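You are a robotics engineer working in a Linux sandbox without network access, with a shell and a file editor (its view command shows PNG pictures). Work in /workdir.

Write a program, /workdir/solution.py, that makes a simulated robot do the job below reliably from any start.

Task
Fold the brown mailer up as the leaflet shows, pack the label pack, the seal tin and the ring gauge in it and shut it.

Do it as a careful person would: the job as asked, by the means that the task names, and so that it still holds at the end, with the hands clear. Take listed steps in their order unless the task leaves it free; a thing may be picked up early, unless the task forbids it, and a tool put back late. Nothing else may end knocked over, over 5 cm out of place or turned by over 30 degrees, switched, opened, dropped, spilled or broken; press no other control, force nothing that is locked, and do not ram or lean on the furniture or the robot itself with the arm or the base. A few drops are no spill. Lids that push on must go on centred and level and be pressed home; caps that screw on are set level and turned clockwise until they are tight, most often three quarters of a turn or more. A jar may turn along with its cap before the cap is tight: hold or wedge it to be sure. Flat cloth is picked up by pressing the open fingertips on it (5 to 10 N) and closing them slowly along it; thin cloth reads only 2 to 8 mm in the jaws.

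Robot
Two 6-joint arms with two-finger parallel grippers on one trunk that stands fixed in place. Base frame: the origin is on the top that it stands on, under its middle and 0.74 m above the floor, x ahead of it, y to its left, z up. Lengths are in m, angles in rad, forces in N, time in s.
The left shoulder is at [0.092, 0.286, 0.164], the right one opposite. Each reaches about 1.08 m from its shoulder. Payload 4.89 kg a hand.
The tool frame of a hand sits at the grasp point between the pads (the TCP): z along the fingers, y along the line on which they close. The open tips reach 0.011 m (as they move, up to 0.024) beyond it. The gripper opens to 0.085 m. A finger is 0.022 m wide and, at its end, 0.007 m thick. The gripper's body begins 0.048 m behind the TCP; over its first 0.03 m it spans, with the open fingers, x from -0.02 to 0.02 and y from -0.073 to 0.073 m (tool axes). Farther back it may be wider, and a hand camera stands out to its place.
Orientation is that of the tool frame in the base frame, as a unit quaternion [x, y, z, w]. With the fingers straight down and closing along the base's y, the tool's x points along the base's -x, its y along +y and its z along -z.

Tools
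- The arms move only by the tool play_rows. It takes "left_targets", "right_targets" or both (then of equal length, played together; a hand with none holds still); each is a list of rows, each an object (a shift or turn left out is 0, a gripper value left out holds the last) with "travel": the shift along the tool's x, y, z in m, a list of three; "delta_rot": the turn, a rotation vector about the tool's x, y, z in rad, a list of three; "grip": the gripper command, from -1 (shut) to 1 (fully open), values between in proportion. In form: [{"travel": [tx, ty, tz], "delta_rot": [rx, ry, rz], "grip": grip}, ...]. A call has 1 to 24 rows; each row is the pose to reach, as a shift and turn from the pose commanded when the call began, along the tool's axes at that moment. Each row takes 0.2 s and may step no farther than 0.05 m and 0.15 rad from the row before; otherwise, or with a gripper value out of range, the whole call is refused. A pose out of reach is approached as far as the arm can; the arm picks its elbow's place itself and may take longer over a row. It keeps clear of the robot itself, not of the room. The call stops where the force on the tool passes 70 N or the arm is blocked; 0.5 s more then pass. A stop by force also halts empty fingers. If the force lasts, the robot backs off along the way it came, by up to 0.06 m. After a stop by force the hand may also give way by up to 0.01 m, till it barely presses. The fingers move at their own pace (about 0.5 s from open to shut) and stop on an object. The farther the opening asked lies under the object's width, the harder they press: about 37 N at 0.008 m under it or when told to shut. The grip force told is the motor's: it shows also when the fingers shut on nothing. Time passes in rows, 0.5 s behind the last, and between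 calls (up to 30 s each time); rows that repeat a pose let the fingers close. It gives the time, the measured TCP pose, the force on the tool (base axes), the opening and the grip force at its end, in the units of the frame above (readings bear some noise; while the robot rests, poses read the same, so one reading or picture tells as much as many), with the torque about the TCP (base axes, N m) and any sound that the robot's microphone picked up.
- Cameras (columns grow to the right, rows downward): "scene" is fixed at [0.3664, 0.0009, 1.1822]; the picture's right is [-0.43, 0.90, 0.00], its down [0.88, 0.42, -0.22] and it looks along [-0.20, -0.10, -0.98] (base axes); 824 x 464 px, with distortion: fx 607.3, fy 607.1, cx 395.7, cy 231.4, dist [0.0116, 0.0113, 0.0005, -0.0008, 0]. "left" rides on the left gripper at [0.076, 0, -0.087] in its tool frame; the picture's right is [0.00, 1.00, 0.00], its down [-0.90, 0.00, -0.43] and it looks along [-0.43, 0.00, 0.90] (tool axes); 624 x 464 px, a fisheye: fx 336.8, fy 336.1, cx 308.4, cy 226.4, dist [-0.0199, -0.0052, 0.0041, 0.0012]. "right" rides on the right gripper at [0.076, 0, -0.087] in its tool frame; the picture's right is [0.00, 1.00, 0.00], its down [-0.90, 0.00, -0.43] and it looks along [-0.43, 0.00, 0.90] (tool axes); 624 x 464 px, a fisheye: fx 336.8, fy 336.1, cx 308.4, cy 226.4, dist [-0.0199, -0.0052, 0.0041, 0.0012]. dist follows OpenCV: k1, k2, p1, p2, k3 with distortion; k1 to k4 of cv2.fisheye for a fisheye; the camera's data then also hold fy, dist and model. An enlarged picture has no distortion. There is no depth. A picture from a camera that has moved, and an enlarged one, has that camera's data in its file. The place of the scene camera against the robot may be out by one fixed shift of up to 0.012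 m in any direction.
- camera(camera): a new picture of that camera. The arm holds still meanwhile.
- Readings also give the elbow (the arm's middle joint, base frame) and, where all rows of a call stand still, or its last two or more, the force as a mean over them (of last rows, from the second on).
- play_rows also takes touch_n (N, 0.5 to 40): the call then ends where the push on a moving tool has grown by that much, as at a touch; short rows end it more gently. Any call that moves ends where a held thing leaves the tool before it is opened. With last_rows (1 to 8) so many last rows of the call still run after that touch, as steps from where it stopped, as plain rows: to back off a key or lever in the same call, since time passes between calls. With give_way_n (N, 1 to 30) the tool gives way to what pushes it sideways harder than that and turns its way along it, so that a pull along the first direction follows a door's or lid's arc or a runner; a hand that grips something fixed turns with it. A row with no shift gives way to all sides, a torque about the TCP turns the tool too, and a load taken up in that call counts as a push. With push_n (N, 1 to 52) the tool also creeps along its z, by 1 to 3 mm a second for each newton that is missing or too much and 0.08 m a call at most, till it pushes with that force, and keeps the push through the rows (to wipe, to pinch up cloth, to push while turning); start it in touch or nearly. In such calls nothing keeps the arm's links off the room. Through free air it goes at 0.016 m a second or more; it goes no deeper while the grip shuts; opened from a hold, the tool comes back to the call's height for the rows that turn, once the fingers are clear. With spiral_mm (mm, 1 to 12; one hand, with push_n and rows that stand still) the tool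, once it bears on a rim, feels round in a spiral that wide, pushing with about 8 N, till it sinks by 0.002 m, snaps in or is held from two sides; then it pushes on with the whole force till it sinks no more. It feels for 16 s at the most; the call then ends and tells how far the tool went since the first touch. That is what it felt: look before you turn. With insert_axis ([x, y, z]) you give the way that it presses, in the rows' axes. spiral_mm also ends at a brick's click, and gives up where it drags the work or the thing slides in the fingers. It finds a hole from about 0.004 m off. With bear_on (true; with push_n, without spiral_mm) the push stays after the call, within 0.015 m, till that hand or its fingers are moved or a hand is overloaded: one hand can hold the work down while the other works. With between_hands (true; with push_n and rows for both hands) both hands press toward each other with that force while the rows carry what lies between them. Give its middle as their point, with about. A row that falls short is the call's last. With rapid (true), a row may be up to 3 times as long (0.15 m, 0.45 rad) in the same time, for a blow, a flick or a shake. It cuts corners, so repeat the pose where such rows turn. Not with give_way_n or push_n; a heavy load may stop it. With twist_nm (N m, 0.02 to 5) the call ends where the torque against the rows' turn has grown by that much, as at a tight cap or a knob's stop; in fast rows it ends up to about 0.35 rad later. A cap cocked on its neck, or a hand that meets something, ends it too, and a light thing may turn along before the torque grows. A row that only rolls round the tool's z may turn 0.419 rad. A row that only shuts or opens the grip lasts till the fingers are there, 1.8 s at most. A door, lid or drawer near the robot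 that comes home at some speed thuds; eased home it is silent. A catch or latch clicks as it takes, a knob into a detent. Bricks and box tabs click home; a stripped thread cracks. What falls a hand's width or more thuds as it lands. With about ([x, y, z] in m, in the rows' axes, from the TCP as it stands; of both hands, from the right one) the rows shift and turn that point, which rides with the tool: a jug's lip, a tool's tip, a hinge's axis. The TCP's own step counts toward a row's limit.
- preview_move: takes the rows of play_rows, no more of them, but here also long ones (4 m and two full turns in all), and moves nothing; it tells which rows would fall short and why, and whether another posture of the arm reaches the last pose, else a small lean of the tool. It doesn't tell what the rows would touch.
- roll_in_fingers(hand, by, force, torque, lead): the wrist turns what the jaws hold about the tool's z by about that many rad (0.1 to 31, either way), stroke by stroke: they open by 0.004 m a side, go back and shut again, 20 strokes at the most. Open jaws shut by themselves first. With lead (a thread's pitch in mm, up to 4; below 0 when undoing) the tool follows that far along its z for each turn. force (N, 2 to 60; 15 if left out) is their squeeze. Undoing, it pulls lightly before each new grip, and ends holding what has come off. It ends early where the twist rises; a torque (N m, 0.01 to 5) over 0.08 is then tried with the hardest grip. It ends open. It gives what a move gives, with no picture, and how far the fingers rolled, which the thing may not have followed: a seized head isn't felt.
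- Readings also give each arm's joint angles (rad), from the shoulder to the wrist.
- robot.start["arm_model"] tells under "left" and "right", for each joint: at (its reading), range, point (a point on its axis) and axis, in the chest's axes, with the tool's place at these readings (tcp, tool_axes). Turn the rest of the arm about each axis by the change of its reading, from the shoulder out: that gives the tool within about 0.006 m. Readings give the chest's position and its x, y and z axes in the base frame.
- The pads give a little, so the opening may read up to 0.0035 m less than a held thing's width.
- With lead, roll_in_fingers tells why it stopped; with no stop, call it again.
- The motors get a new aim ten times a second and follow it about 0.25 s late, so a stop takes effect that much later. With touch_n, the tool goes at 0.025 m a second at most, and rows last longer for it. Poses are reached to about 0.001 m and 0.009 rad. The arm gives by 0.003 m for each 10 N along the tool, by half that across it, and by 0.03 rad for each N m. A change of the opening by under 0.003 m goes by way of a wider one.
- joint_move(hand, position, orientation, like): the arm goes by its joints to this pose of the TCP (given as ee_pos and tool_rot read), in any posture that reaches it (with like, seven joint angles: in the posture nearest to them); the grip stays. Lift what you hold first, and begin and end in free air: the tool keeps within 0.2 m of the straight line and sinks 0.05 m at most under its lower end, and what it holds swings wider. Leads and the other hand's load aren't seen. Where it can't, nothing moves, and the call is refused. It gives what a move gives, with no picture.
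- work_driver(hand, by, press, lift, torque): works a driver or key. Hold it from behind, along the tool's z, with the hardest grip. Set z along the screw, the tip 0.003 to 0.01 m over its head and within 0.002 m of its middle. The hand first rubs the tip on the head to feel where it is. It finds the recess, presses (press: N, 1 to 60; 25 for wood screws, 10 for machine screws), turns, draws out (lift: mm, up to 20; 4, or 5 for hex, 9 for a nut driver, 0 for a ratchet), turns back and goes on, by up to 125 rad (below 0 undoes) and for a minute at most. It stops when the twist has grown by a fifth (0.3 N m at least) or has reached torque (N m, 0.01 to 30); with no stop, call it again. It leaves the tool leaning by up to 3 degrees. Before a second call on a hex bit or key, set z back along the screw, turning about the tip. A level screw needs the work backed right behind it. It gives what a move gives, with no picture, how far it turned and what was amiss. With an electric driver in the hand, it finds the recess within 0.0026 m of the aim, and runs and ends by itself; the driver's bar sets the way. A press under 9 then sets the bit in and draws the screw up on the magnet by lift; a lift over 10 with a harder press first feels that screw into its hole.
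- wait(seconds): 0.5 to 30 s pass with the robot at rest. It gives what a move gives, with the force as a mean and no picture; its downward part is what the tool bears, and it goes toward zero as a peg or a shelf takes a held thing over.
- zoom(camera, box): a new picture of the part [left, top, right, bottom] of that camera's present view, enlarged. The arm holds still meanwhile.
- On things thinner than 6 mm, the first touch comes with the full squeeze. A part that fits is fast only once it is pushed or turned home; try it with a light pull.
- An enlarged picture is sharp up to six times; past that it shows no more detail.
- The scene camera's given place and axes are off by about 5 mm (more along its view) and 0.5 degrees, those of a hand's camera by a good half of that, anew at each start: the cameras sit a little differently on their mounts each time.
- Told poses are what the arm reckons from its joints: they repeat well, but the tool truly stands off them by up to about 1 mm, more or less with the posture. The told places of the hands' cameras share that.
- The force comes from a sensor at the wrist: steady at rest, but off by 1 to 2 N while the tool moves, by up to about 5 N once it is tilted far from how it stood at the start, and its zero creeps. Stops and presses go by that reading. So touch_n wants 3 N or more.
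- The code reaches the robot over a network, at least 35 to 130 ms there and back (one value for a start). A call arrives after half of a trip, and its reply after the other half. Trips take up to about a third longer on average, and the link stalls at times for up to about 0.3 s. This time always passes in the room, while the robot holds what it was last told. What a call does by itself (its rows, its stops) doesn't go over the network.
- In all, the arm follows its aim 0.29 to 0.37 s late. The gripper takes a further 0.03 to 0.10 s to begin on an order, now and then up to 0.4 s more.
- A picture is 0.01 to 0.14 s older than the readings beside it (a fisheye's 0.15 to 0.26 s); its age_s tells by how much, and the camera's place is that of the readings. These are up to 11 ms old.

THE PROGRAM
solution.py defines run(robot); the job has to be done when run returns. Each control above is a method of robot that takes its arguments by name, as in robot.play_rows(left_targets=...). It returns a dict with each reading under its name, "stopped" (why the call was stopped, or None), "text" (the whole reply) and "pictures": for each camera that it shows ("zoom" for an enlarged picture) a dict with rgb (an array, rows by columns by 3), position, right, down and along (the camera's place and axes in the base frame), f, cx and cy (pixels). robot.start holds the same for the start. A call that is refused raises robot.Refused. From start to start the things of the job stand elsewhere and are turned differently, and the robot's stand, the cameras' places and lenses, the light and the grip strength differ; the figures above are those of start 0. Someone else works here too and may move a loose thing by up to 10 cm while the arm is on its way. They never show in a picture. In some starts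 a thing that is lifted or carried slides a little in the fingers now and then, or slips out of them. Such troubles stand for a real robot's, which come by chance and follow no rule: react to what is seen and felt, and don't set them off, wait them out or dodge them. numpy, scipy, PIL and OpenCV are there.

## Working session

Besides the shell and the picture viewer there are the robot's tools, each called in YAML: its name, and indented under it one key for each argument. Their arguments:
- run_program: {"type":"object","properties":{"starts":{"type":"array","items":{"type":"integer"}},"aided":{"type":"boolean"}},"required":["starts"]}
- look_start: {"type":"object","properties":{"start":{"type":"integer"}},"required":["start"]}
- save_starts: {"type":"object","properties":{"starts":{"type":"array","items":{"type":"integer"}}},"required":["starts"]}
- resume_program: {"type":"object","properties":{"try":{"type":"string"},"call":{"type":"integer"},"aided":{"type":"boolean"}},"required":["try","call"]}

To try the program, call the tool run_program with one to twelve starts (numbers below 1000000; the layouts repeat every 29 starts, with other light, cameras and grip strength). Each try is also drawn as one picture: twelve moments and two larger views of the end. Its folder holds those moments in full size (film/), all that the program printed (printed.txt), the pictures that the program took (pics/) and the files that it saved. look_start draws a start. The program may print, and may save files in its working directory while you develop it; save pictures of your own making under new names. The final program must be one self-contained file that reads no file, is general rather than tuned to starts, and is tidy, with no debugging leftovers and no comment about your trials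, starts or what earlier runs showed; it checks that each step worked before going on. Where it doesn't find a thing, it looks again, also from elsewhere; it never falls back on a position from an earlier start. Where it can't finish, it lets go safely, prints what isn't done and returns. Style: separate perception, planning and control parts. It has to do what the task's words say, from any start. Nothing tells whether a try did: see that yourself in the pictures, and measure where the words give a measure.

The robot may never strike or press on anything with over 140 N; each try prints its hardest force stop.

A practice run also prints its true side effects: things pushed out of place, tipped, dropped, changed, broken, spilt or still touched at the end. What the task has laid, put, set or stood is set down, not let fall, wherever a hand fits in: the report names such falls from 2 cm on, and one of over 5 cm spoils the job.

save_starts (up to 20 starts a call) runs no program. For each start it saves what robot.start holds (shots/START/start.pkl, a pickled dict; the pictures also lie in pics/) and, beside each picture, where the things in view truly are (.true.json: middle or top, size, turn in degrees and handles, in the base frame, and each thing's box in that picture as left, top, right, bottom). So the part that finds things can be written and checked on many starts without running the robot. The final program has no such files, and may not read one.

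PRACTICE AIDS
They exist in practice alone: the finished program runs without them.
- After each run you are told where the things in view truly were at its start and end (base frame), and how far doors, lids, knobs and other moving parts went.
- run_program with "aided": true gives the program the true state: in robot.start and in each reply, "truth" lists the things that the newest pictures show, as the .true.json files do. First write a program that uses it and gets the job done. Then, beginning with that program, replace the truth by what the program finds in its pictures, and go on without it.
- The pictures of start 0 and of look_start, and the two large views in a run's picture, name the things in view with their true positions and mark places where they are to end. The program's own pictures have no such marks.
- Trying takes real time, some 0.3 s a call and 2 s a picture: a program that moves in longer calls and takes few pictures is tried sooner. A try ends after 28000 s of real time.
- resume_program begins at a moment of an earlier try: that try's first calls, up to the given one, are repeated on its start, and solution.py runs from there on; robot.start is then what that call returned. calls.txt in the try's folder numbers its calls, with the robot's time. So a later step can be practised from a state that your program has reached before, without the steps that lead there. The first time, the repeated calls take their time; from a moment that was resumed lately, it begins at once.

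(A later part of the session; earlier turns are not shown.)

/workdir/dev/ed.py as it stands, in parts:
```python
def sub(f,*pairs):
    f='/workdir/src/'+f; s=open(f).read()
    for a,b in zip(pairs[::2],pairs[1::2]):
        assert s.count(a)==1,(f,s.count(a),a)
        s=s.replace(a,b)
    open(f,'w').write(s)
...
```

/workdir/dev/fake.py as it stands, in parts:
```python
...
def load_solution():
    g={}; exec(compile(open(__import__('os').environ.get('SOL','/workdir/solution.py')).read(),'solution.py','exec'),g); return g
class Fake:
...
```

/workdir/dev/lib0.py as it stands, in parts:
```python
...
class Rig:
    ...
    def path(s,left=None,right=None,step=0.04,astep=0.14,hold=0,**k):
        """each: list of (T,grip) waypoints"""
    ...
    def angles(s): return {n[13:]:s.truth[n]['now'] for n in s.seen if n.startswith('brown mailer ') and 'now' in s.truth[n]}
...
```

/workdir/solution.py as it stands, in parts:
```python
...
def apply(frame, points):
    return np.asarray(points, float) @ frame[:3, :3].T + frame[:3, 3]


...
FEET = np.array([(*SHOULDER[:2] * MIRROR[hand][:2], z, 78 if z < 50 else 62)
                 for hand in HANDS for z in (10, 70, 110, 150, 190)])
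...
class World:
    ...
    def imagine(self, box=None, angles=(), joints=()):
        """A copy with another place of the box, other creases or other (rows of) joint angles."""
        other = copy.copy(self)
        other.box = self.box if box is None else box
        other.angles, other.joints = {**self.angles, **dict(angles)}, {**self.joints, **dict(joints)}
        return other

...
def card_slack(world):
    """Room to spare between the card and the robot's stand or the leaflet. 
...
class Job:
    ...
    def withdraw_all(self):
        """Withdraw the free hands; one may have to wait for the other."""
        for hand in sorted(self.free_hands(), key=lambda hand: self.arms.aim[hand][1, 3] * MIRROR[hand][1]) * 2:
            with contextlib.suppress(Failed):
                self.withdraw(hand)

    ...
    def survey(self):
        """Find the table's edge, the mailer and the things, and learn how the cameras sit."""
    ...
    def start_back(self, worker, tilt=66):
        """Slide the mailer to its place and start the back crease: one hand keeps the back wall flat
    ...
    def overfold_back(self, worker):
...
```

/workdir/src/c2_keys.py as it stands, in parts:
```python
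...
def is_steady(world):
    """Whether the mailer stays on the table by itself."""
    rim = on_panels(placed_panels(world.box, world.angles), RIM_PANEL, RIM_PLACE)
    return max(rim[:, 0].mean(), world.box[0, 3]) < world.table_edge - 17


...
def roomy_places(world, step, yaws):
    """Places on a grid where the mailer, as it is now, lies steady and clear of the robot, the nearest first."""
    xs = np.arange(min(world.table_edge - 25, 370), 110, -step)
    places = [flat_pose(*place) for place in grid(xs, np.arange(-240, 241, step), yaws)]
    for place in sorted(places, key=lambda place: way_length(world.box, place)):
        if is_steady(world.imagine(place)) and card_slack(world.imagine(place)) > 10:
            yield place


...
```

```bash
cd /workdir && sed -n 140,398p src/a_model.py; grep -n -E "station|route|places" runs/054_start101/printed.txt runs/054_start72/printed.txt | cut -c1-220
```

```text
    names = [crease]
    for name, panel in PANELS.items():
        if panel.parent in names:
            names.append(name)
    return tuple(names)


@functools.lru_cache(maxsize=2000)
def folded(name, angle):
    panel = PANELS[name]
    return turn_about(panel.out * panel.hinge + UP * CARD / 2, np.cross(panel.out, UP), angle)


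def panel_frames(angles):
    """For each panel, the frame that takes its points on the flat blank to the box frame."""
    frames = {'floor': np.eye(4)}
    for name, panel in PANELS.items():
        if panel.parent:
            frames[name] = frames[panel.parent] @ folded(name, angles.get(name, 0))
    return frames


def rest_angle(fold, held=True):
    """Where a crease springs back to from this fold, at once or after being held."""
    return max(0.0, (0.63 if held else 0.53) * (fold - 8))


# ---- the things to pack ----

SIZES = {'label pack': (85, 52), 'seal tin': (52, 52), 'ring gauge': (53, 53)}
THING_HEIGHT = 16.0


def thing_spheres(name):
    """A thing as spheres in its own frame, which lies under its middle with x along its length."""
    length, width = SIZES[name]
    if length == width:
        rim = np.exp(1j * np.radians(np.arange(0, 360, 30))) * (width / 2 - 7)
        spots = zip(rim.real, rim.imag)
    else:
        spots = itertools.product(np.linspace(-1, 1, 7) * (length / 2 - 7), np.linspace(-1, 1, 4) * (width / 2 - 7))
    return np.array([(x, y, THING_HEIGHT / 2, THING_HEIGHT / 2) for x, y in spots])


# ---- the arms: the right one is the mirror image of the left ----

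SHOULDER = np.array([60.0, 420.0, 164.0])
JOINT_LOW = np.array([-2.967, -1.658, 0.035, -1.152, -2.967, -3.054])
JOINT_HIGH = np.array([2.967, 1.955, 2.862, 4.765, 2.967, 3.054])
UPPER_ARM, FOREARM, WRIST_DROP, WRIST_OFFSET, TOOL_LENGTH = 425.0, 392.0, 100.0, 134.0, 242.0
MIRROR = {'left': np.array([1.0, 1, 1]), 'right': np.array([1.0, -1, 1])}
FOOT_ROOM = 106.0  # the robot lets no hand come nearer than this to the axis of an arm's foot
MAX_OPENING = 85.0
CAMERA_MOUNT = pose(turn((0, 1, 0), -25.5) @ turn(UP, 90), (76, 0, -87))  # axes: right, down, along


def arm_points(hand, joints):
    """Joint places and link directions for rows of joint angles."""
    q = np.atleast_2d(joints).T[..., None]
    out = np.cos(q[0]) * (1, 0, 0) - np.sin(q[0]) * (0, 1, 0)
    side = np.cross(UP, out)
    upper = np.sin(q[1]) * out + np.cos(q[1]) * UP
    fore = np.sin(q[1] + q[2]) * out + np.cos(q[1] + q[2]) * UP
    drop = np.cos(q[1] + q[2] - q[3]) * out - np.sin(q[1] + q[2] - q[3]) * UP
    z = -np.cos(q[4]) * side - np.sin(q[4]) * np.cross(drop, side)
    x = -np.cos(q[5]) * drop + np.sin(q[5]) * np.cross(z, drop)
    elbow = SHOULDER + UPPER_ARM * upper - 7 * side
    wrist1 = elbow + FOREARM * fore
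    wrist2 = wrist1 - (WRIST_OFFSET - 7) * side
    wrist3 = wrist2 + WRIST_DROP * drop
    points = dict(base=SHOULDER + 0 * side, side=side, upper=upper, fore=fore, drop=drop, z=z, x=x,
                  shoulder=SHOULDER - 138 * side, elbow=elbow, wrist1=wrist1, wrist2=wrist2,
                  wrist3=wrist3, tcp=wrist3 + TOOL_LENGTH * z)
    points = {name: value * MIRROR[hand] for name, value in points.items()}
    points['y'] = np.cross(points['z'], points['x'])
    return points


def tool_poses(hand, joints):
    p = arm_points(hand, joints)
    return pose(np.stack([p['x'], p['y'], p['z']], -1), p['tcp'])


def joints_for(hand, poses):
    """Elbow-up joint angles for tool poses, and their distance from the joint limits (< 0: none)."""
    poses = np.reshape(poses, (-1, 4, 4))
    x, z, tcp = (poses[:, :3, i] * MIRROR[hand] for i in (0, 2, 3))
    wrist = tcp - TOOL_LENGTH * z - SHOULDER
    radius = np.hypot(wrist[:, 0], wrist[:, 1])
    pan = -np.arctan2(wrist[:, 1], wrist[:, 0]) - np.arcsin(np.clip(WRIST_OFFSET / radius, -1, 1))
    pan = (pan + np.pi) % (2 * np.pi) - np.pi
    out = np.stack([np.cos(pan), -np.sin(pan), 0 * pan], 1)
    side = np.cross(UP, out)
    swing = np.arccos(np.clip(-(z * side).sum(1), -0.9999, 0.9999))
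    drop = np.cross(z, side) / np.sin(swing)[:, None]
    reach = wrist - WRIST_DROP * drop
    ahead, above = (reach * out).sum(1), reach[:, 2]
    cosine = (ahead ** 2 + above ** 2 - UPPER_ARM ** 2 - FOREARM ** 2) / (2 * UPPER_ARM * FOREARM)
    elbow = np.arccos(np.clip(cosine, -1, 1))
    lift = np.arctan2(ahead, above) - np.arctan2(FOREARM * np.sin(elbow), UPPER_ARM + FOREARM * np.cos(elbow))
    pitch = (lift + elbow - np.arctan2(-drop[:, 2], (drop * out).sum(1)) + 1.335) % (2 * np.pi) - 1.335
    roll = np.arctan2((x * np.cross(z, drop)).sum(1), -(x * drop).sum(1))
    joints = np.stack([pan, lift, elbow, pitch, swing, roll], 1)
    room = np.minimum(joints - JOINT_LOW, JOINT_HIGH - joints).min(1)
    room = np.minimum(room, np.sin(swing) - 0.25)
    return joints, np.where((radius > WRIST_OFFSET + 5) & (abs(cosine) < 1), room, -1)


def arm_capsules(p, opening=0.0):
    """The links as capsules (starts, ends, radii), from the base to the hand."""
    side, x, y, z, tcp = p['side'], p['x'], p['y'], p['z'], p['tcp']
    starts, ends, radii = zip(
        (p['base'] - 100 * UP, p['base'] + 20 * UP, 60),
        (p['shoulder'] - 20 * side, p['shoulder'] + 100 * side, 60),
        (p['shoulder'], p['shoulder'] + 400 * p['upper'], 50),
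        (p['elbow'] - 140 * side, p['elbow'] - 20 * side, 55),
        (p['elbow'] + 10 * p['fore'], p['wrist1'], 38),
        (p['wrist1'] + 20 * side, p['wrist1'] - 120 * side, 40),
        (p['wrist2'] - 10 * p['drop'], p['wrist2'] + 110 * p['drop'], 40),
        (p['wrist3'] - 20 * z, p['wrist3'] + 80 * z, 40),
        (tcp - 150 * z, tcp - 100 * z, 40),
        (tcp - 65 * z - 45 * y, tcp - 65 * z + 45 * y, 20),
        (tcp - 40 * z, tcp + 12 * z, 13),
        (tcp - 100 * z + 76 * x, tcp - 115 * z + 40 * x, 18),
        (tcp - 98 * z - 40 * x, tcp - 110 * z - 40 * x, 20),
        *((tcp - 40 * z + 0.7 * spread * y, tcp + 5 * z + 0.5 * spread * y, 13) for spread in (-opening, opening)))
    return np.stack(starts, 1), np.stack(ends, 1), np.array(radii, float)


MAST = (np.array([[(0, 0, -20), (-70, 0, 95), (-3, 0, 100), (-68, 0, 400.0)]]),
        np.array([[(0, 0, 30), (45, 0, 95), (-68, 0, 400), (-170, 0, 760.0)]]), np.array([50, 30, 20, 20.0]))
NO_BRACKET = [0, 2, 3]
OWN_PAIRS = np.array([(i, j) for i in range(5) for j in range(i + 4, 13)]).T


def tip_reach(opening):
    """How far the fingertips stand beyond the TCP."""
    return np.sqrt(57.15 ** 2 - (opening / 2 - 5) ** 2) - 32.8


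def hand_spheres(opening):
    """The hand as spheres in the tool frame: rows of x, y, z, radius."""
    half, tip = opening / 2, tip_reach(opening)
    inner = np.array([half + 7.7, tip - 44.3])
    outer = inner + (17.9, -6.5)
    swing = np.arccos((half - 5) / 57.15) - 0.855
    knuckle = (30.6, -83.5) + 31.7 * np.array([np.cos(swing - 0.12), np.sin(swing - 0.12)])
    finger = [(x, half + 3.5, tip - depth, 4.5) for x in (-6.5, 0, 6.5) for depth in (4.5, 13, 22, 32)]
    finger += [(0, half + 7, tip - depth, 6.5) for depth in (13, 23, 33)]
    finger += [(x, *point, 7) for x in (-6.5, 6.5) for point in np.linspace(outer, knuckle, 4)]
    finger += [(x, *point, 7) for x in (-12, 12) for point in np.linspace(inner, (12.7, -77), 4)]
    finger += [(0, *(inner + outer) / 2 + (0, 5), 9), (0, *(knuckle + (30.6, -83.5)) / 2, 12)]
    body = [(0, y, -84, 20) for y in (-20, 0, 20)] + [(0, 0, z, 39) for z in (-118, -150, -185, -220, -255)]
    body += [(78, y, -97, 16) for y in (-8, 8)] + [(50, 0, -112, 16), (-39, 0, -98, 19), (-39, 0, -120, 19)]
    return np.vstack([finger, np.array(finger) * (1, -1, 1, 1), body])


SHUT_TIP = np.array([(x * a, y * b, z) for x, y, z in ((11, 5.7, 24), (7, 12.7, 17.7))
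                     for a in (-1, 1) for b in (-1, 1)])


def capsule_spheres(starts, ends, radii):
    return np.vstack([np.linspace((*start, radius), (*end, radius), int(np.linalg.norm(end - start) / 20) + 2)
                      for start, end, radius in zip(starts, ends, radii)])


# Spheres in the base frame: the arms' feet; and all that raised card must keep out of, which is these,
# the mast with its flat bracket, and the room through which the shoulders swing as the arms work on the mailer.
FEET = np.array([(*SHOULDER[:2] * MIRROR[hand][:2], z, 78 if z < 50 else 62)
                 for hand in HANDS for z in (10, 70, 110, 150, 190)])
KEEP_OUT = np.vstack([FEET, capsule_spheres(MAST[0][0, NO_BRACKET], MAST[1][0, NO_BRACKET], MAST[2][NO_BRACKET]),
                      [(x, y, 95, 10) for x in range(-80, 56, 15) for y in (-14, 0, 14)],
                      [(*(SHOULDER + turn(UP, pan) @ (138, 0, 0)) * MIRROR[hand], 62)
                       for hand in HANDS for pan in range(180, 251, 14)]])


def robot_spheres(world):
    """The whole robot, with what it carries, as spheres in the base frame."""
    spheres = [FEET, capsule_spheres(MAST[0][0], MAST[1][0], MAST[2])]
    for hand in HANDS:
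        starts, ends, radii = arm_capsules(arm_points(hand, world.joints[hand]))
        own, tool = world.hand_with_load(hand, world.opening[hand]), tool_poses(hand, world.joints[hand])[0]
        spheres += [capsule_spheres(starts[0, :8], ends[0, :8], radii[:8] + 6),
                    np.column_stack([apply(tool, own[:, :3]), own[:, 3] + 2])]
    return np.vstack(spheres)


class World:
    """What the program believes: the box, the table's edge, loose things and the arms."""

    def __init__(self):
        self.box = None
        self.angles = dict.fromkeys(PANELS, 0.0)
        self.locked = set()
        self.table_edge = np.inf           # the x at which the free table ends
        self.walled = False                # whether it ends there because the leaflet stands on it
        self.table_ends = -np.inf, np.inf  # the y at which it ends on either side
        self.things = {}
        self.loads = {}
        self.joints = {}
        self.opening = {}

    def imagine(self, box=None, angles=(), joints=()):
        """A copy with another place of the box, other creases or other (rows of) joint angles."""
        other = copy.copy(self)
        other.box = self.box if box is None else box
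        other.angles, other.joints = {**self.angles, **dict(angles)}, {**self.joints, **dict(joints)}
        return other

    def tipped(self, crease, angle, angles=()):
        """A copy in which a panel still lies flat, and the floor is tipped up about the crease to it."""
        return self.imagine(self.box @ folded(crease, -angle), {crease: angle, **dict(angles)})

    def sliding(self, place):
        """Copies along the box's straight way to a place, from here on."""
        shares = np.linspace(0, 1, int(way_length(self.box, place) / 45) + 2)
        return [self.imagine(between(self.box, place, share)) for share in shares]

    def sweep(self, crease, angles):
        return [self.imagine(angles={crease: angle}) for angle in angles]

    def passing(self, hand, poses):
        """A copy in which an arm fills all the room that it takes on its way through some poses."""
        return self.imagine(joints={hand: joints_for(hand, np.array(poses))[0]})

    def along(self, direction):
        """A direction of the box frame in the base frame."""
        return self.box[:3, :3] @ np.asarray(direction, float)

    def sign(self, hand):
        """+1 for the arm on the box's right, -1 for the other."""
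        return 1 if self.box[1, 0] * MIRROR[hand][1] > 0 else -1

    def side(self, hand):
        return 'right' if self.sign(hand) > 0 else 'left'

    def hand_with_load(self, hand, opening):
        return np.vstack([hand_spheres(opening), self.loads.get(hand, np.zeros((0, 4)))])

    def is_inside(self, at):
        return all(abs(apply(np.linalg.inv(self.box), at[:3, 3])) < (85, 55, 55))

    def is_packed(self, name):
        return name in self.things and self.is_inside(self.things[name])

    def frame(self, panel):
        return self.box @ panel_frames(self.angles)[panel]

    def put_box(self, box):
        """Give the box another place, and with it what is packed."""
        move = box @ np.linalg.inv(self.box)
        self.things = {name: move @ at if self.is_packed(name) else at for name, at in self.things.items()}
        self.box = box

    def from_leaflet(self, points):
        """How far points are from the room that is left to the leaflet, which leans back."""
        if not self.walled:
            return np.full(points.shape[:-1], np.inf)
        return np.maximum(0.89 * (self.table_edge + points[..., 2] / 2 - points[..., 0]), points[..., 2] - 275)
runs/054_start101/printed.txt:5:28 47s places [241.   0.] F [-3,-2,-2] [2,0,0] 
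runs/054_start101/printed.txt:11:36 60s station [ 170. -140.] -95 right F [-2,-2,-1] [1,0,-1] 
runs/054_start101/printed.txt:12:36 60s route [ 170. -140.  -95.] F [-2,-2,-1] [1,0,-1] 
runs/054_start101/printed.txt:78:238 387s station [ 170. -180.] -89 right F [-3,-1,-1] [2,0,-1]  box [ 0 -2  2] 0 0
runs/054_start101/printed.txt:79:238 387s route [ 170. -180.  -89.] F [-3,-1,-1] [2,0,-1]  box [ 0 -2  2] 0 0
runs/054_start101/printed.txt:102:295 488s station [ 190. -180.] -15 right F [-3,-1,-1] [2,0,-1] 
runs/054_start101/printed.txt:103:295 488s route [ 170. -120.  -30.] [ 190. -180.  -15.] F [-3,-1,-1] [2,0,-1] 
runs/054_start101/printed.txt:142:448 883s route [ 210. -120.    0.] [241.   0.  90.] F [-2,2,0] [0,-2,-1]  box [-2  0  2] 0 0
runs/054_start101/printed.txt:160:496 986s station [270.   0.] 90 right F [0,6,29] [-2,0,-2] 
runs/054_start101/printed.txt:161:498 996s route [270.   0.  90.] F [2,1,0] [-2,0,-1] 
runs/054_start101/printed.txt:168:517 1041s station [270.   0.] 105 right F [1,9,33] [-2,0,-2]  box [0 2 2] 0 0
runs/054_start101/printed.txt:169:519 1054s route [270.   0. 105.] F [2,2,-1] [-2,0,-1] 
runs/054_start101/printed.txt:186:560 1166s station [270.   0.] 90 left F [3,2,-1] [0,7,27] 
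runs/054_start101/printed.txt:187:562 1180s route [270.   0.  90.] F [3,1,-1] [-1,1,-1] 
runs/054_start72/printed.txt:5:28 50s places [245.   0.] F [1,-1,0] [1,-2,3] 
runs/054_start72/printed.txt:11:36 62s station [ 170. -140.] -95 right F [1,-1,0] [1,-1,3] 
runs/054_start72/printed.txt:12:36 62s route [ 170. -140.  -95.] F [1,-1,0] [1,-1,3] 
runs/054_start72/printed.txt:54:172 315s station [ 170. -180.] -91 right F [0,-1,0] [1,-2,2] 
runs/054_start72/printed.txt:55:172 315s route [ 170. -180.  -91.] F [0,-1,0] [1,-2,2] 
runs/054_start72/printed.txt:77:227 419s station [ 190. -180.] -15 right F [0,-1,0] [0,-2,3] 
runs/054_start72/printed.txt:78:227 419s route [ 170. -120.  -30.] [ 190. -180.  -15.] F [0,-1,0] [0,-2,3] 
runs/054_start72/printed.txt:125:370 755s station [ 190. -180.] -15 right F [-1,-1,0] [-1,-2,3] 
runs/054_start72/printed.txt:126:370 755s route [ 170. -120.  -30.] [ 190. -180.  -15.] F [-1,-1,0] [-1,-2,3] 
runs/054_start72/printed.txt:157:422 799s station [ 190. -180.] -15 right F [-1,-1,0] [-1,-2,2] 
runs/054_start72/printed.txt:158:422 799s route [ 170. -120.  -30.] [ 190. -180.  -15.] F [-1,-1,0] [-1,-2,2] 
runs/054_start72/printed.txt:189:474 841s station [ 190. -180.] -15 right F [-1,-1,0] [-1,-1,2] 
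runs/054_start72/printed.txt:190:474 841s route [ 170. -120.  -30.] [ 190. -180.  -15.] F [-1,-1,0] [-1,-1,2] 
```

```bash
cd /workdir && ls runs/055_start1000 runs/055_start1000/film && tail -60 runs/055_start1000/calls.txt | cut -c1-260; sed -n 1,205p src/y_dev.py | cut -c1-200 | head -120
```

```text
runs/055_start1000:
calls.txt
film
film.png
pics
printed.txt
solution.py

runs/055_start1000/film:
00_0s.png
01_29s.png
02_70s.png
03_96s.png
04_128s.png
05_160s.png
06_212s.png
07_266s.png
08_333s.png
09_427s.png
10_567s.png
11_728s.png
309 639.0 s play_rows
310 639.9 s play_rows
311 643.5 s play_rows
312 649.2 s play_rows
313 652.7 s play_rows
314 653.8 s wait
315 653.8 s camera
316 654.9 s wait
317 655.0 s camera
318 656.3 s wait
319 656.4 s camera
320 657.5 s wait
321 657.6 s camera
322 661.3 s play_rows
323 666.6 s play_rows
324 668.9 s play_rows
325 670.2 s play_rows
326 671.5 s play_rows
327 672.3 s play_rows
328 691.5 s play_rows
329 692.4 s play_rows
330 696.2 s play_rows
331 701.9 s play_rows
332 705.4 s play_rows
333 706.5 s wait
334 706.5 s camera
335 707.7 s wait
336 707.7 s camera
337 709.0 s wait
338 709.1 s camera
339 710.2 s wait
340 710.2 s camera
341 711.6 s wait
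342 711.6 s camera
343 712.8 s wait
344 712.8 s camera
345 714.1 s wait
346 714.2 s camera
347 715.3 s wait
348 715.4 s camera
349 716.6 s wait
350 716.6 s camera
351 717.8 s wait
352 717.8 s camera
353 719.1 s wait
354 719.1 s camera
355 720.2 s wait
356 720.3 s camera
357 721.5 s wait
358 721.6 s camera
359 722.8 s wait
360 722.8 s camera
361 724.1 s wait
362 724.1 s camera
363 725.3 s wait
364 725.4 s camera
365 726.6 s wait
366 726.6 s camera
367 727.8 s wait
368 727.8 s camera

# ---- dev layer ----
import pickle, base64, time
np.set_printoptions(precision=1, suppress=True, linewidth=200)
LAYOUTS = {0: (198, -28, 347), 1: (286, 8, 397), 2: (193, 69, 397), 3: (247, 50, 346), 4: (317, 65, 397), 5: (254, 73, 399), 6: (318, -11, 397), 7: (269, -115, 446), 8: (172, 20, 396), 9: (288, -131, 
TRUTH, SEEN_AT, RECORDS, VIEWS = {}, {}, [], []
MODE = 'own'
class Spy:
    def __init__(s, robot): s.r = robot; s.n = 0; s.seen = []; s.start = s.see(robot.start); s.Refused = robot.Refused
    def see(s, r):
        t = r.get('truth')
        if t:
            s.seen = []; was = TRUTH.get('brown mailer')
            for th in (t['things'] if isinstance(t, dict) else t): TRUTH[th['name']] = th; SEEN_AT[th['name']] = s.n; s.seen.append(th['name'])
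            if was and STEP[0].startswith('packing'):
                d = 1000 * (np.array(TRUTH['brown mailer']['centre']) - was['centre'])
                if abs(d).max() > 3: print('  BOX MOVED', s.n, d)
        return r
    def __getattr__(s, name):
        def call(**k):
            s.n += 1; r = s.see(getattr(s.r, name)(**k))
            x = [l for l in r['text'].split('\n') if not l.startswith(('left_', 'right_', 'time', 'chest', 'taken', 'left joints allow', 'right joints allow', 'pictures', 'stops so far'))]
            if any(x) and not globals().get('FAKE') and name not in ('zoom', 'camera'): print('  #', s.n, name, ' | '.join(x)[:200])
            return r
        return call
def short(n): return ''.join(w[0] for w in n.split()) if n != 'lid' else 'lid'
def true_angles(): return {n: TRUTH['brown mailer ' + n]['now'] for n in PANELS if 'brown mailer ' + n in TRUTH and 'now' in TRUTH['brown mailer ' + n]}
def true_box():
    m = TRUTH['brown mailer']; c = np.array(m['centre']) * 1000; yaw = m['yaw']
    frames = panel_frames(true_angles()); a, b = [], []
    for n in ('left outer wall', 'right outer wall', 'front wall', 'back wall'):
        t = TRUTH.get('brown mailer ' + n)
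        if t and SEEN_AT['brown mailer ' + n] == SEEN_AT['brown mailer']: a.append(PANELS[n].out[:2] * PANELS[n].hinge); b.append(np.array(t['pivot'][:2]) * 1000 - c[:2])
    if a and not m['tilt']:
        z = sum(complex(*q) * complex(*p).conjugate() for p, q in zip(a, b)); fine = np.degrees(np.angle(z))
        yaw += np.clip((fine - yaw + 180) % 360 - 180, -0.5, 0.5)
    return flat_pose(c[0], c[1], yaw)
def true_thing(n): return pose(turn(UP, TRUTH[n]['yaw']), np.array(TRUTH[n]['centre']) * 1000 - (0, 0, 8))
def belief(w): return copy.deepcopy({k: getattr(w, k) for k in ('box', 'angles', 'locked', 'table_edge', 'walled', 'table_ends', 'things', 'loads', 'joints', 'opening')})
class TruthEyes:
    def __init__(s, robot, arms, world): s.robot, s.arms, s.world = robot, arms, world
    def shoot(s, hand):
        if not globals().get('FAKE'): s.arms.wait(0.5)
        s.arms.note(s.robot.camera(camera=hand)); return dict(hand=hand)
    def find_table_edge(s, views):
        c = np.array(TRUTH['brown mailer']['centre'][:2]) * 1000
        e = min(LAYOUTS.values(), key=lambda l: np.hypot(*(c - l[:2])))[2]
        s.world.table_edge, s.world.walled = (440, True) if e > 600 else (e, False)
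        if e < 300: s.world.table_ends = -800, 550
    def find_mailer(s, views): s.world.box = true_box(); return True
    def calibrate(s, views): s.world.box = true_box(); return True
    def find_things(s, views, names):
        for n in names:
            if n in TRUTH and not (globals().get('FAKE') and n in s.__dict__.setdefault('had', set())): s.world.things[n] = true_thing(n)
            s.__dict__.setdefault('had', set()).add(n)
    def sees_shut(s, view): return True
    def locate(s, view, name):
        if not globals().get('FAKE'): s.world.things[name] = true_thing(name)
        return True
    def track(s, views, creases):
        if not globals().get('FAKE'): s.world.box = true_box(); s.world.angles.update(true_angles())
        elif 'ear' in STEP[0] or 'front wall' in STEP[0] and s.world.angles['back wall'] > 50: s.world.angles.update({'back wall': 71, 'front wall': 81})
        return True
def recorded(cls):
    class Recorded(cls):
        def shoot(s, hand):
            view = cls.shoot(s, hand)
            if not globals().get('FAKE'):
                p = dict(s.arms.reading['pictures'][hand]); p['png'] = cv2.imencode('.png', p.pop('rgb'))[1]
                (view.__dict__ if hasattr(view, '__dict__') else view)['id'] = len(VIEWS); VIEWS.append((None, dict(hand=hand, picture=p, call=s.robot.n, time=s.arms.reading['time'], tool=s.arms.pose(
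            return view
        def fit_box(s, *a):
            s.share = cls.fit_box(s, *a); return s.share
    def wrap(name):
        def call(s, views, *more):
            ids = [getattr(v, 'id', -1) for v in (views if isinstance(views, list) else [views])]
            before = belief(s.world); t = time.process_time(); result = getattr(cls, name)(s, views, *more)
            RECORDS.append(dict(name=name, views=ids, args=more, before=before, after=belief(s.world), result=result, step=STEP[0]))
            if cls is not TruthEyes and 'brown mailer' in TRUTH: report(s, s.world, name, more, result, time.process_time() - t)
            return result
        return call
    for name in ('find_table_edge', 'find_mailer', 'calibrate', 'find_things', 'locate', 'track', 'sees_shut'): setattr(Recorded, name, wrap(name))
    return Recorded
def report(eyes, w, name, args, result, cpu):
    out = []
    if name in ('find_mailer', 'calibrate', 'track') and w.box is not None:
        d = np.linalg.inv(true_box()) @ w.box; out += [d[:2, 3], round(yaw_of(d), 1), '%.2f' % getattr(eyes, 'share', 0)]
        for n in (args[0] if args else ()): out.append('%s %.0f/%.0f' % (short(n), w.angles[n], true_angles().get(n, np.nan)))
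    if name == 'sees_shut': out += [result]
    if name == 'find_table_edge': out += [round(w.table_edge), w.walled, w.table_ends]
    for n in (args[0] if name == 'find_things' else args if name == 'locate' else ()):
        if n in w.things and n in TRUTH and result is not False: d = np.linalg.inv(true_thing(n)) @ w.things[n]; out += [short(n), d[:3, 3], round((yaw_of(d) + 90) % 180 - 90) if n == 'label pack' els
        else: out += [short(n), 'not found']
    print('  see', name, *out, *(['cpu %.0f' % cpu] if cpu > 3 else []))
LAST = {}
def log(job, tag, *more):
    a = job.arms; B = job.world.box
    if isinstance(job, Rehearsal): return
    if globals().get('FAKE'): return tag in ('station', 'route') and print(tag, *more)
    ch = {short(n): round(v) for n, v in true_angles().items() if abs(v - LAST.get(n, 0)) > 1.5}
    LAST.update({n: v for n, v in true_angles().items() if short(n) in ch})
    F = [np.round(B[:3, :3].T @ a.force(h)).astype(int).tolist() for h in HANDS]; box = ()
    if 'brown mailer' in TRUTH:
        m = TRUTH['brown mailer']; off = apply(np.linalg.inv(B), np.array(m['centre']) * 1000)
        if np.abs(off - (0, 0, 2)).max() > 1.6 or m['tilt'] or abs(m['yaw'] - yaw_of(B)) > 1: box = 'box', np.round(off).astype(int), round(m['yaw'] - yaw_of(B)), m['tilt']
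    print(f"{a.robot.n} {a.reading['time']:.0f}s {tag}", *[round(m, 1) if isinstance(m, float) else m for m in more], 'F', *[str(f).replace(' ', '') for f in F], ' '.join(f'{k}={v}' for k, v in ch.ite
Job.log = log
STEP, STATES, BRIEF = [''], [], []
def job_state(job):
    a = job.arms
    return copy.deepcopy(dict(world=belief(job.world), aim=a.aim, asked=a.asked, call=a.robot.n, truth=TRUTH, seen_at=SEEN_AT, job={k: tuple(v) if isinstance(v, Hold) else v for k, v in job.__dict__.i
                              eyes={k: v for k, v in job.eyes.__dict__.items() if k not in ('world', 'arms', 'robot')}))
def restore(job, s):
    job.world.__dict__.update(s['world']); job.arms.aim, job.arms.asked, job.arms.robot.n = s['aim'], s['asked'], s['call']
    job.__dict__.update(s['job']); job.holding = job.holding and Hold(*job.holding); job.eyes.__dict__.update(s['eyes'])
    for k, v in s['truth'].items(): TRUTH.setdefault(k, v); SEEN_AT.setdefault(k, -1)
    if globals().get('FAKE'):
        for h in HANDS: job.arms.robot.r.put(h, s['aim'][h]); job.arms.robot.r.state[h + '_grip_width'] = s['asked'][h] / 1000
_achieve, _survey = Job.achieve, Job.survey
def survey(job):
```

```bash
cd /workdir && python3 - <<'E'
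import sys; sys.path.insert(0,'dev')
from ed import *
help(sub)
E
cat dev/ed.py; sed -n 120,205p src/y_dev.py | cut -c1-220
```

```text
Help on function sub in module ed:

sub(f, *pairs)

def sub(f,*pairs):
    f='/workdir/src/'+f; s=open(f).read()
    for a,b in zip(pairs[::2],pairs[1::2]):
        assert s.count(a)==1,(f,s.count(a),a)
        s=s.replace(a,b)
    open(f,'w').write(s)
def cut(f,a,b,new):
    f='/workdir/src/'+f; s=open(f).read(); i=s.index(a); j=s.index(b,i) if b else len(s); open(f,'w').write(s[:i]+new+s[j:])
def survey(job):
    if not globals().get('STATE'): return _survey(job)
    restore(job, pickle.loads(base64.b64decode(STATE))[-1]); job.arms.note(job.arms.robot.start if not globals().get('FAKE') else job.arms.robot.r.state)
_lock = Job.lock_side
Job.lock_side = lambda job, hand: None if f'{job.world.side(hand)} outer wall' in job.world.locked else _lock(job, hand)
def achieve(job, what, is_done, step, hands, creases=(), **kw):
    if globals().get('STOP') and what.startswith(STOP): raise SystemExit
    STATES.append(job_state(job)); STEP[0] = what; tries = []
    print('==', len(STATES) - 1, what, job.arms.robot.n)
    try: _achieve(job, what, is_done, lambda h: (tries.append(h), step(h)), hands, creases, **kw)
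    finally:
        job.log('after')
        if len(tries) != 1: BRIEF.append(f'{len(STATES) - 1}:{short(what)}x{len(tries)}')
        save()
def save():
    try:
        a, b = pickle.dumps(STATES), dict(views=[v for _, v in VIEWS], records=RECORDS)
        if not globals().get('FAKE'): open('states.pkl', 'wb').write(a); pickle.dump(b, open('seen.pkl', 'wb'))
        else: pickle.dumps(b)
    except Exception as e: print('SAVE', repr(e))
Job.survey, Job.achieve = survey, achieve
_run = run
def run(robot):
    global Eyes
    Eyes = recorded(TruthEyes if MODE == 'truth' or globals().get('FAKE') else Eyes); spy = Spy(robot)
    try: _run(spy)
    except SystemExit: pass
    finally:
        save()
        if not globals().get('FAKE') and not globals().get('STATE'): print(' ' * 1900); import resource; print('MB', resource.getrusage(resource.RUSAGE_SELF).ru_maxrss // 1024, 'cpu', round(time.process_time()))
        print('BRIEF', *BRIEF, 'last', len(STATES) - 1, STEP[0])
def why(world, hand, joints, opening, angles, touching, with_other=True):
    p = arm_points(hand, joints); starts, ends, radii = mine = arm_capsules(p); i, j = OWN_PAIRS
    own = (segment_gaps(starts[:, i], ends[:, i], starts[:, j], ends[:, j]) - radii[i] - radii[j]).min(1)
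    theirs = arm_capsules(arm_points(OTHER[hand], world.joints[OTHER[hand]]))
    c = {'own': own - 44, 'mast': (capsule_gap(mine, MAST) - 10) / 2}
    if with_other: c['other'] = (capsule_gap(mine, theirs) - 20) / 2
    global panel_frames
    keep, things, edge = panel_frames, world.things, world.table_edge
    frames = keep(angles)
    try:
        panel_frames = lambda a: {}; world.things = {}; c['table'] = room_slack(world, hand, p, opening, angles, touching); world.table_edge = -1e9
        for n, t in things.items(): world.things = {n: t}; c[n] = room_slack(world, hand, p, opening, angles, touching)
        world.things = {}
        for n in frames: panel_frames = lambda a: {n: frames[n]}; c[short(n)] = room_slack(world, hand, p, opening, angles, touching)
    finally: panel_frames, world.things, world.table_edge = keep, things, edge
    return c
def tell(world, T):
    R = world.box[:3, :3].T @ T[:3, :3]; z = -R[:, 2]; t = np.degrees(np.arccos(z[2])); d = z[:2] / max(1e-6, np.hypot(*z[:2])) * t
    x = turn((-d[1], d[0], 0), -1) @ R[:, 0]
    return '(%d,%d|%d)' % (round(d[0]), round(d[1]), round(np.degrees(np.arctan2(x[1], x[0]))))
_plan_stroke = plan_stroke
def plan_stroke(world, hand, keys, with_other=True, sway=()):
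    try: c, poses = _plan_stroke(world, hand, keys, with_other, sway)
    except Failed as e:
        if globals().get('WHY'):
            key = keys[int(str(e).split('pose ')[1].split()[0]) - 1]; T = world.box @ pose(key.rotations, key.places); q, room = joints_for(hand, T); ok = (room > 0.04) & (key.cost < 50)
            print('  why', e, key.angles, 'reachable', ok.sum())
            if ok.any():
                c = why(world, hand, q[ok], key.opening, {**world.angles, **key.angles}, key.touching, with_other); m = np.min(list(c.values()), 0)
                for i in np.argsort(-m)[:3]: print('    ', tell(world, T[ok][i]), {k: round(float(v[i]), 1) for k, v in c.items() if v[i] < 3})
        raise
    if globals().get('WHY'): print('  plan', hand, round(c, 1), ' '.join(k for k, _ in itertools.groupby(tell(world, T) for T in poses)))
    return c, poses
_plan_travel = plan_travel
def plan_travel(world, hand, goal, opening):
    try: return _plan_travel(world, hand, goal, opening)
    except Failed:
        if globals().get('WHY'):
          for n, q in (('from', world.joints[hand][None]), ('to', joints_for(hand, goal)[0])):
            print('  travel', n, np.round(np.degrees(q[0])), apply(np.linalg.inv(world.box) @ tool_poses(hand, q)[0], (0, 0, 24)), {k: round(float(v[0]), 1) for k, v in why(world, hand, q, opening, world.angles, ()).item
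        raise
_plan_fixed = plan_fixed
def plan_fixed(hand, key, panel, scenes, with_other=True):
    try: c, poses = _plan_fixed(hand, key, panel, scenes, with_other)
    except Failed as e:
        if globals().get('WHY'):
            on = np.linalg.inv(panel_frames(scenes[0].angles)[panel]) @ pose(key.rotations, key.places)
            for n, sc in enumerate(scenes):
                T = sc.frame(panel) @ on; q, room = joints_for(hand, T); ok = (room > 0.04) & (key.cost < 50)
                if not ok.any(): print('  scene', n, 'unreachable'); continue
                w = why(sc.imagine(joints={OTHER[hand]: np.atleast_2d(sc.joints[OTHER[hand]])[-1]}), hand, q[ok], key.opening, sc.angles, key.touching, with_other); m = np.min(list(w.values()), 0); i = m.argmax()
                print('  scene', n, (m > 0).sum(), tell(sc, T[ok][i]), {k: round(float(v[i]), 1) for k, v in w.items() if v[i] < 3})
        raise
    if globals().get('WHY'): print('  fixed', hand, panel, round(c, 1), tell(scenes[0], poses[0]), np.round(apply(np.linalg.inv(scenes[0].box) @ poses[0], (0, 0, 24))))
    return c, poses
```

View /workdir/runs/055_start1000/film/11_728s.png

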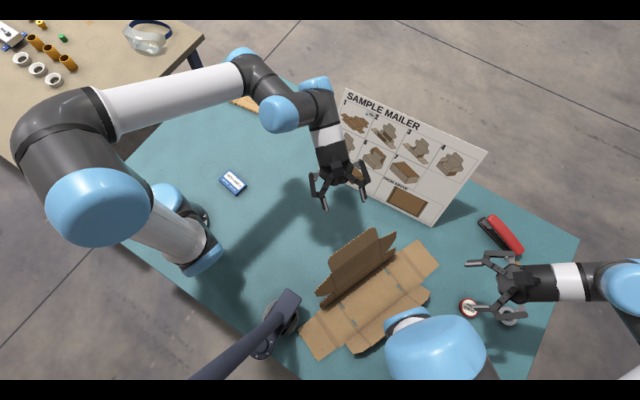

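```bash
cd /workdir && dev/B && cp solution.py /tmp/sol_dev.py && cp bak/solution_055.py solution.py && cat > /tmp/st.py <<'E'
import sys,os,time; sys.path.insert(0,'/workdir/dev'); os.environ['SOL']='/tmp/sol_dev.py'; os.environ['OMP_NUM_THREADS']='1'
import fake, numpy as np
g=fake.load_solution(); g['FAKE']=True; g['LAYOUTS']={0:g['LAYOUTS'][14]}
F=fake.Fake(g,14,[170,-180,-90]); g['Eyes']=g['recorded'](g['TruthEyes']); job=g['Job'](g['Spy'](F)); job.survey()
w=job.world; w.things={}; w.angles['front wall']=60; w.table_edge=float(sys.argv[1]); job.home=g['plan_places'](w)[-1]
t=time.time(); n=0
for place in g['roomy_places'](w,20,range(0,360,15)):
    fw=g['apply'](place,(0,-80,0)); d=min(np.linalg.norm((fw-g['SHOULDER']*g['MIRROR'][h])[:2]) for h in g['HANDS'])
    ok=[]
    for h in g['HANDS']:
        try:
            R=g['Rehearsal'](job,place); R.start_back(h); ok.append(h[0]+'1')
            R.world.angles['back wall']=29; R.withdraw_all()
            R.overfold_back(h); ok.append(h[0]+'2')
        except g['Failed'] as e: pass
    if ok: print(place[:2,3],round(g['yaw_of'](place)),'way',round(g['way_length'](w.box,place)),'foot',round(d),ok,round(time.time()-t),flush=True)
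    if time.time()-t>170: break
E
timeout 250 python3 /tmp/st.py 440
```

```text
[ 190. -180.] -15 way 190 foot 196 ['r1'] 8
[ 170. -120.] -150 way 196 foot 376 ['l1', 'l2', 'r1'] 14
[ 190. -120.] -150 way 199 foot 380 ['l1', 'l2', 'r1'] 20
[ 210. -120.] -150 way 208 foot 385 ['l1', 'l2', 'r1'] 25
[ 170. -100.] -150 way 216 foot 396 ['r1'] 28
[ 190. -100.] -150 way 219 foot 400 ['l1', 'l2', 'r1'] 33
[ 150. -100.] -150 way 219 foot 392 ['l1', 'l2'] 37
[190. -60.] -135 way 224 foot 423 ['l1', 'l2', 'r1', 'r2'] 43
[ 210. -100.] -150 way 226 foot 405 ['l1', 'l2', 'r1'] 49
[190. -80.] -150 way 238 foot 419 ['l1', 'l2', 'r1'] 54
[210. -80.] -150 way 244 foot 424 ['l1', 'l2', 'r1'] 59
[ 190. -100.] -165 way 253 foot 412 ['l1', 'l2', 'r1'] 64
[210. -60.] -150 way 263 foot 425 ['l1', 'l2', 'r1', 'r2'] 70
[210. -40.] -150 way 282 foot 406 ['l1', 'l2', 'r1', 'r2'] 77
[190.  60.] -45 way 343 foot 423 ['l1', 'l2', 'r1', 'r2'] 87
[210.  40.] -30 way 360 foot 406 ['l1', 'l2', 'r1', 'r2'] 94
[210.  60.] -30 way 379 foot 425 ['l1', 'r1', 'r2'] 103
[190.  80.] -30 way 397 foot 419 ['l1', 'r1', 'r2'] 109
[210.  80.] -30 way 399 foot 424 ['l1', 'r1', 'r2'] 113
[170. 100.] -30 way 416 foot 396 ['l1'] 117
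[190. 100.] -30 way 417 foot 400 ['l1', 'r1', 'r2'] 122
[150. 100.] -30 way 417 foot 392 ['r1', 'r2'] 125
[210. 100.] -30 way 419 foot 405 ['l1', 'r1', 'r2'] 129
[170. 120.] -30 way 436 foot 376 ['l1', 'r1', 'r2'] 135
[190. 120.] -30 way 437 foot 380 ['l1', 'r1', 'r2'] 140
[210. 120.] -30 way 439 foot 385 ['l1', 'r1', 'r2'] 144
[190. 100.] -15 way 451 foot 412 ['l1', 'r1', 'r2'] 150
[270. -80.] 120 way 482 foot 472 ['r1'] 171
```

```bash
cd /workdir && python3 - <<'E'
import sys; sys.path.insert(0,'dev')
from ed import *
sub('c2_keys.py','''    """Places on a grid where the mailer, as it is now, lies steady and clear of the robot, the nearest first."""
''','''    """Places on a grid where the mailer, as it is now, lies steady and clear of the robot, the nearest first.
    Its front wall, by which it is slid on, stays out from under the arms' shoulders."""
''','''        if is_steady(world.imagine(place)) and card_slack(world.imagine(place)) > 10:
''','''        from_feet = np.linalg.norm(FEET[:, :2] - apply(place, (0, -80, 0))[:2], axis=1).min()
        if from_feet > 220 and is_steady(world.imagine(place)) and card_slack(world.imagine(place)) > 10:
''')
E
dev/B && cp solution.py /tmp/sol_dev.py && cp bak/solution_055.py solution.py
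export SOL=/tmp/sol_dev.py OMP_NUM_THREADS=1
(timeout 500 python3 -u dev/fake.py 14 172,-178,-89 > /tmp/f1.txt 2>&1 &  timeout 500 python3 -u dev/fake.py 14 > /tmp/f2.txt 2>&1; wait)
for f in /tmp/f1.txt /tmp/f2.txt; do grep -v '^==' $f | cut -c1-200 | uniq; echo; done
```

```text
folding the front wall: the left hand has no room at pose 1 of 17
folding the back wall: the card has no room
station [ 170. -120.] -150 left
route [ 170. -120. -120.] [ 170. -120. -150.]
sliding the mailer: the left hand has no room at the front wall
AUDIT right {'mast': -2} ['move', 'nudge', 'unpinch', 'slide']
AUDIT left {'own': -13} ['travel', 'go', 'straddle', 'pinch']
AUDIT left {'own': -5} ['move', 'straddle', 'pinch', 'take_front']
route [210. -80. 180.] [243.   0.  90.]
folding the right back ear: the left hand finds no way
station [270. -20.] 90 left
route [270. -20.  90.]
The mailer is folded, packed and shut.
BRIEF 0:ftfwx2 4:stmx2 5:ftbwx3 11:ftrbex3 last 25 shutting the lid
MB 181 cpu 136.6 sim 906

folding the front wall: the card has no room
station [ 170. -160.] -95 right
route [ 170. -160.  -95.]
folding the back wall: the card has no room
station [ 170. -120.] -150 left
route [ 170. -160. -120.] [ 170. -120. -150.]
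route [210. -80. 180.] [243.   0.  90.]
folding the right back ear: the left hand finds no way
station [270. -20.] 90 left
route [270. -20.  90.]
The mailer is folded, packed and shut.
BRIEF 3:stmx5 3:ftfwx3 6:ftbwx3 12:ftrbex3 last 26 shutting the lid
MB 169 cpu 138.5 sim 1018
```

```bash
cd /workdir && dev/Z && diff solution.py bak/solution_055.py; cp solution.py bak/solution_056.py; cp -r src bak/src_056
```

```text
2386 lines
1381,1382c1381
<     """Places on a grid where the mailer, as it is now, lies steady and clear of the robot, the nearest first.
<     Its front wall, by which it is slid on, stays out from under the arms' shoulders."""
---
>     """Places on a grid where the mailer, as it is now, lies steady and clear of the robot, the nearest first."""
1386,1387c1385
<         from_feet = np.linalg.norm(FEET[:, :2] - apply(place, (0, -80, 0))[:2], axis=1).min()
<         if from_feet > 220 and is_steady(world.imagine(place)) and card_slack(world.imagine(place)) > 10:
---
>         if is_steady(world.imagine(place)) and card_slack(world.imagine(place)) > 10:
```

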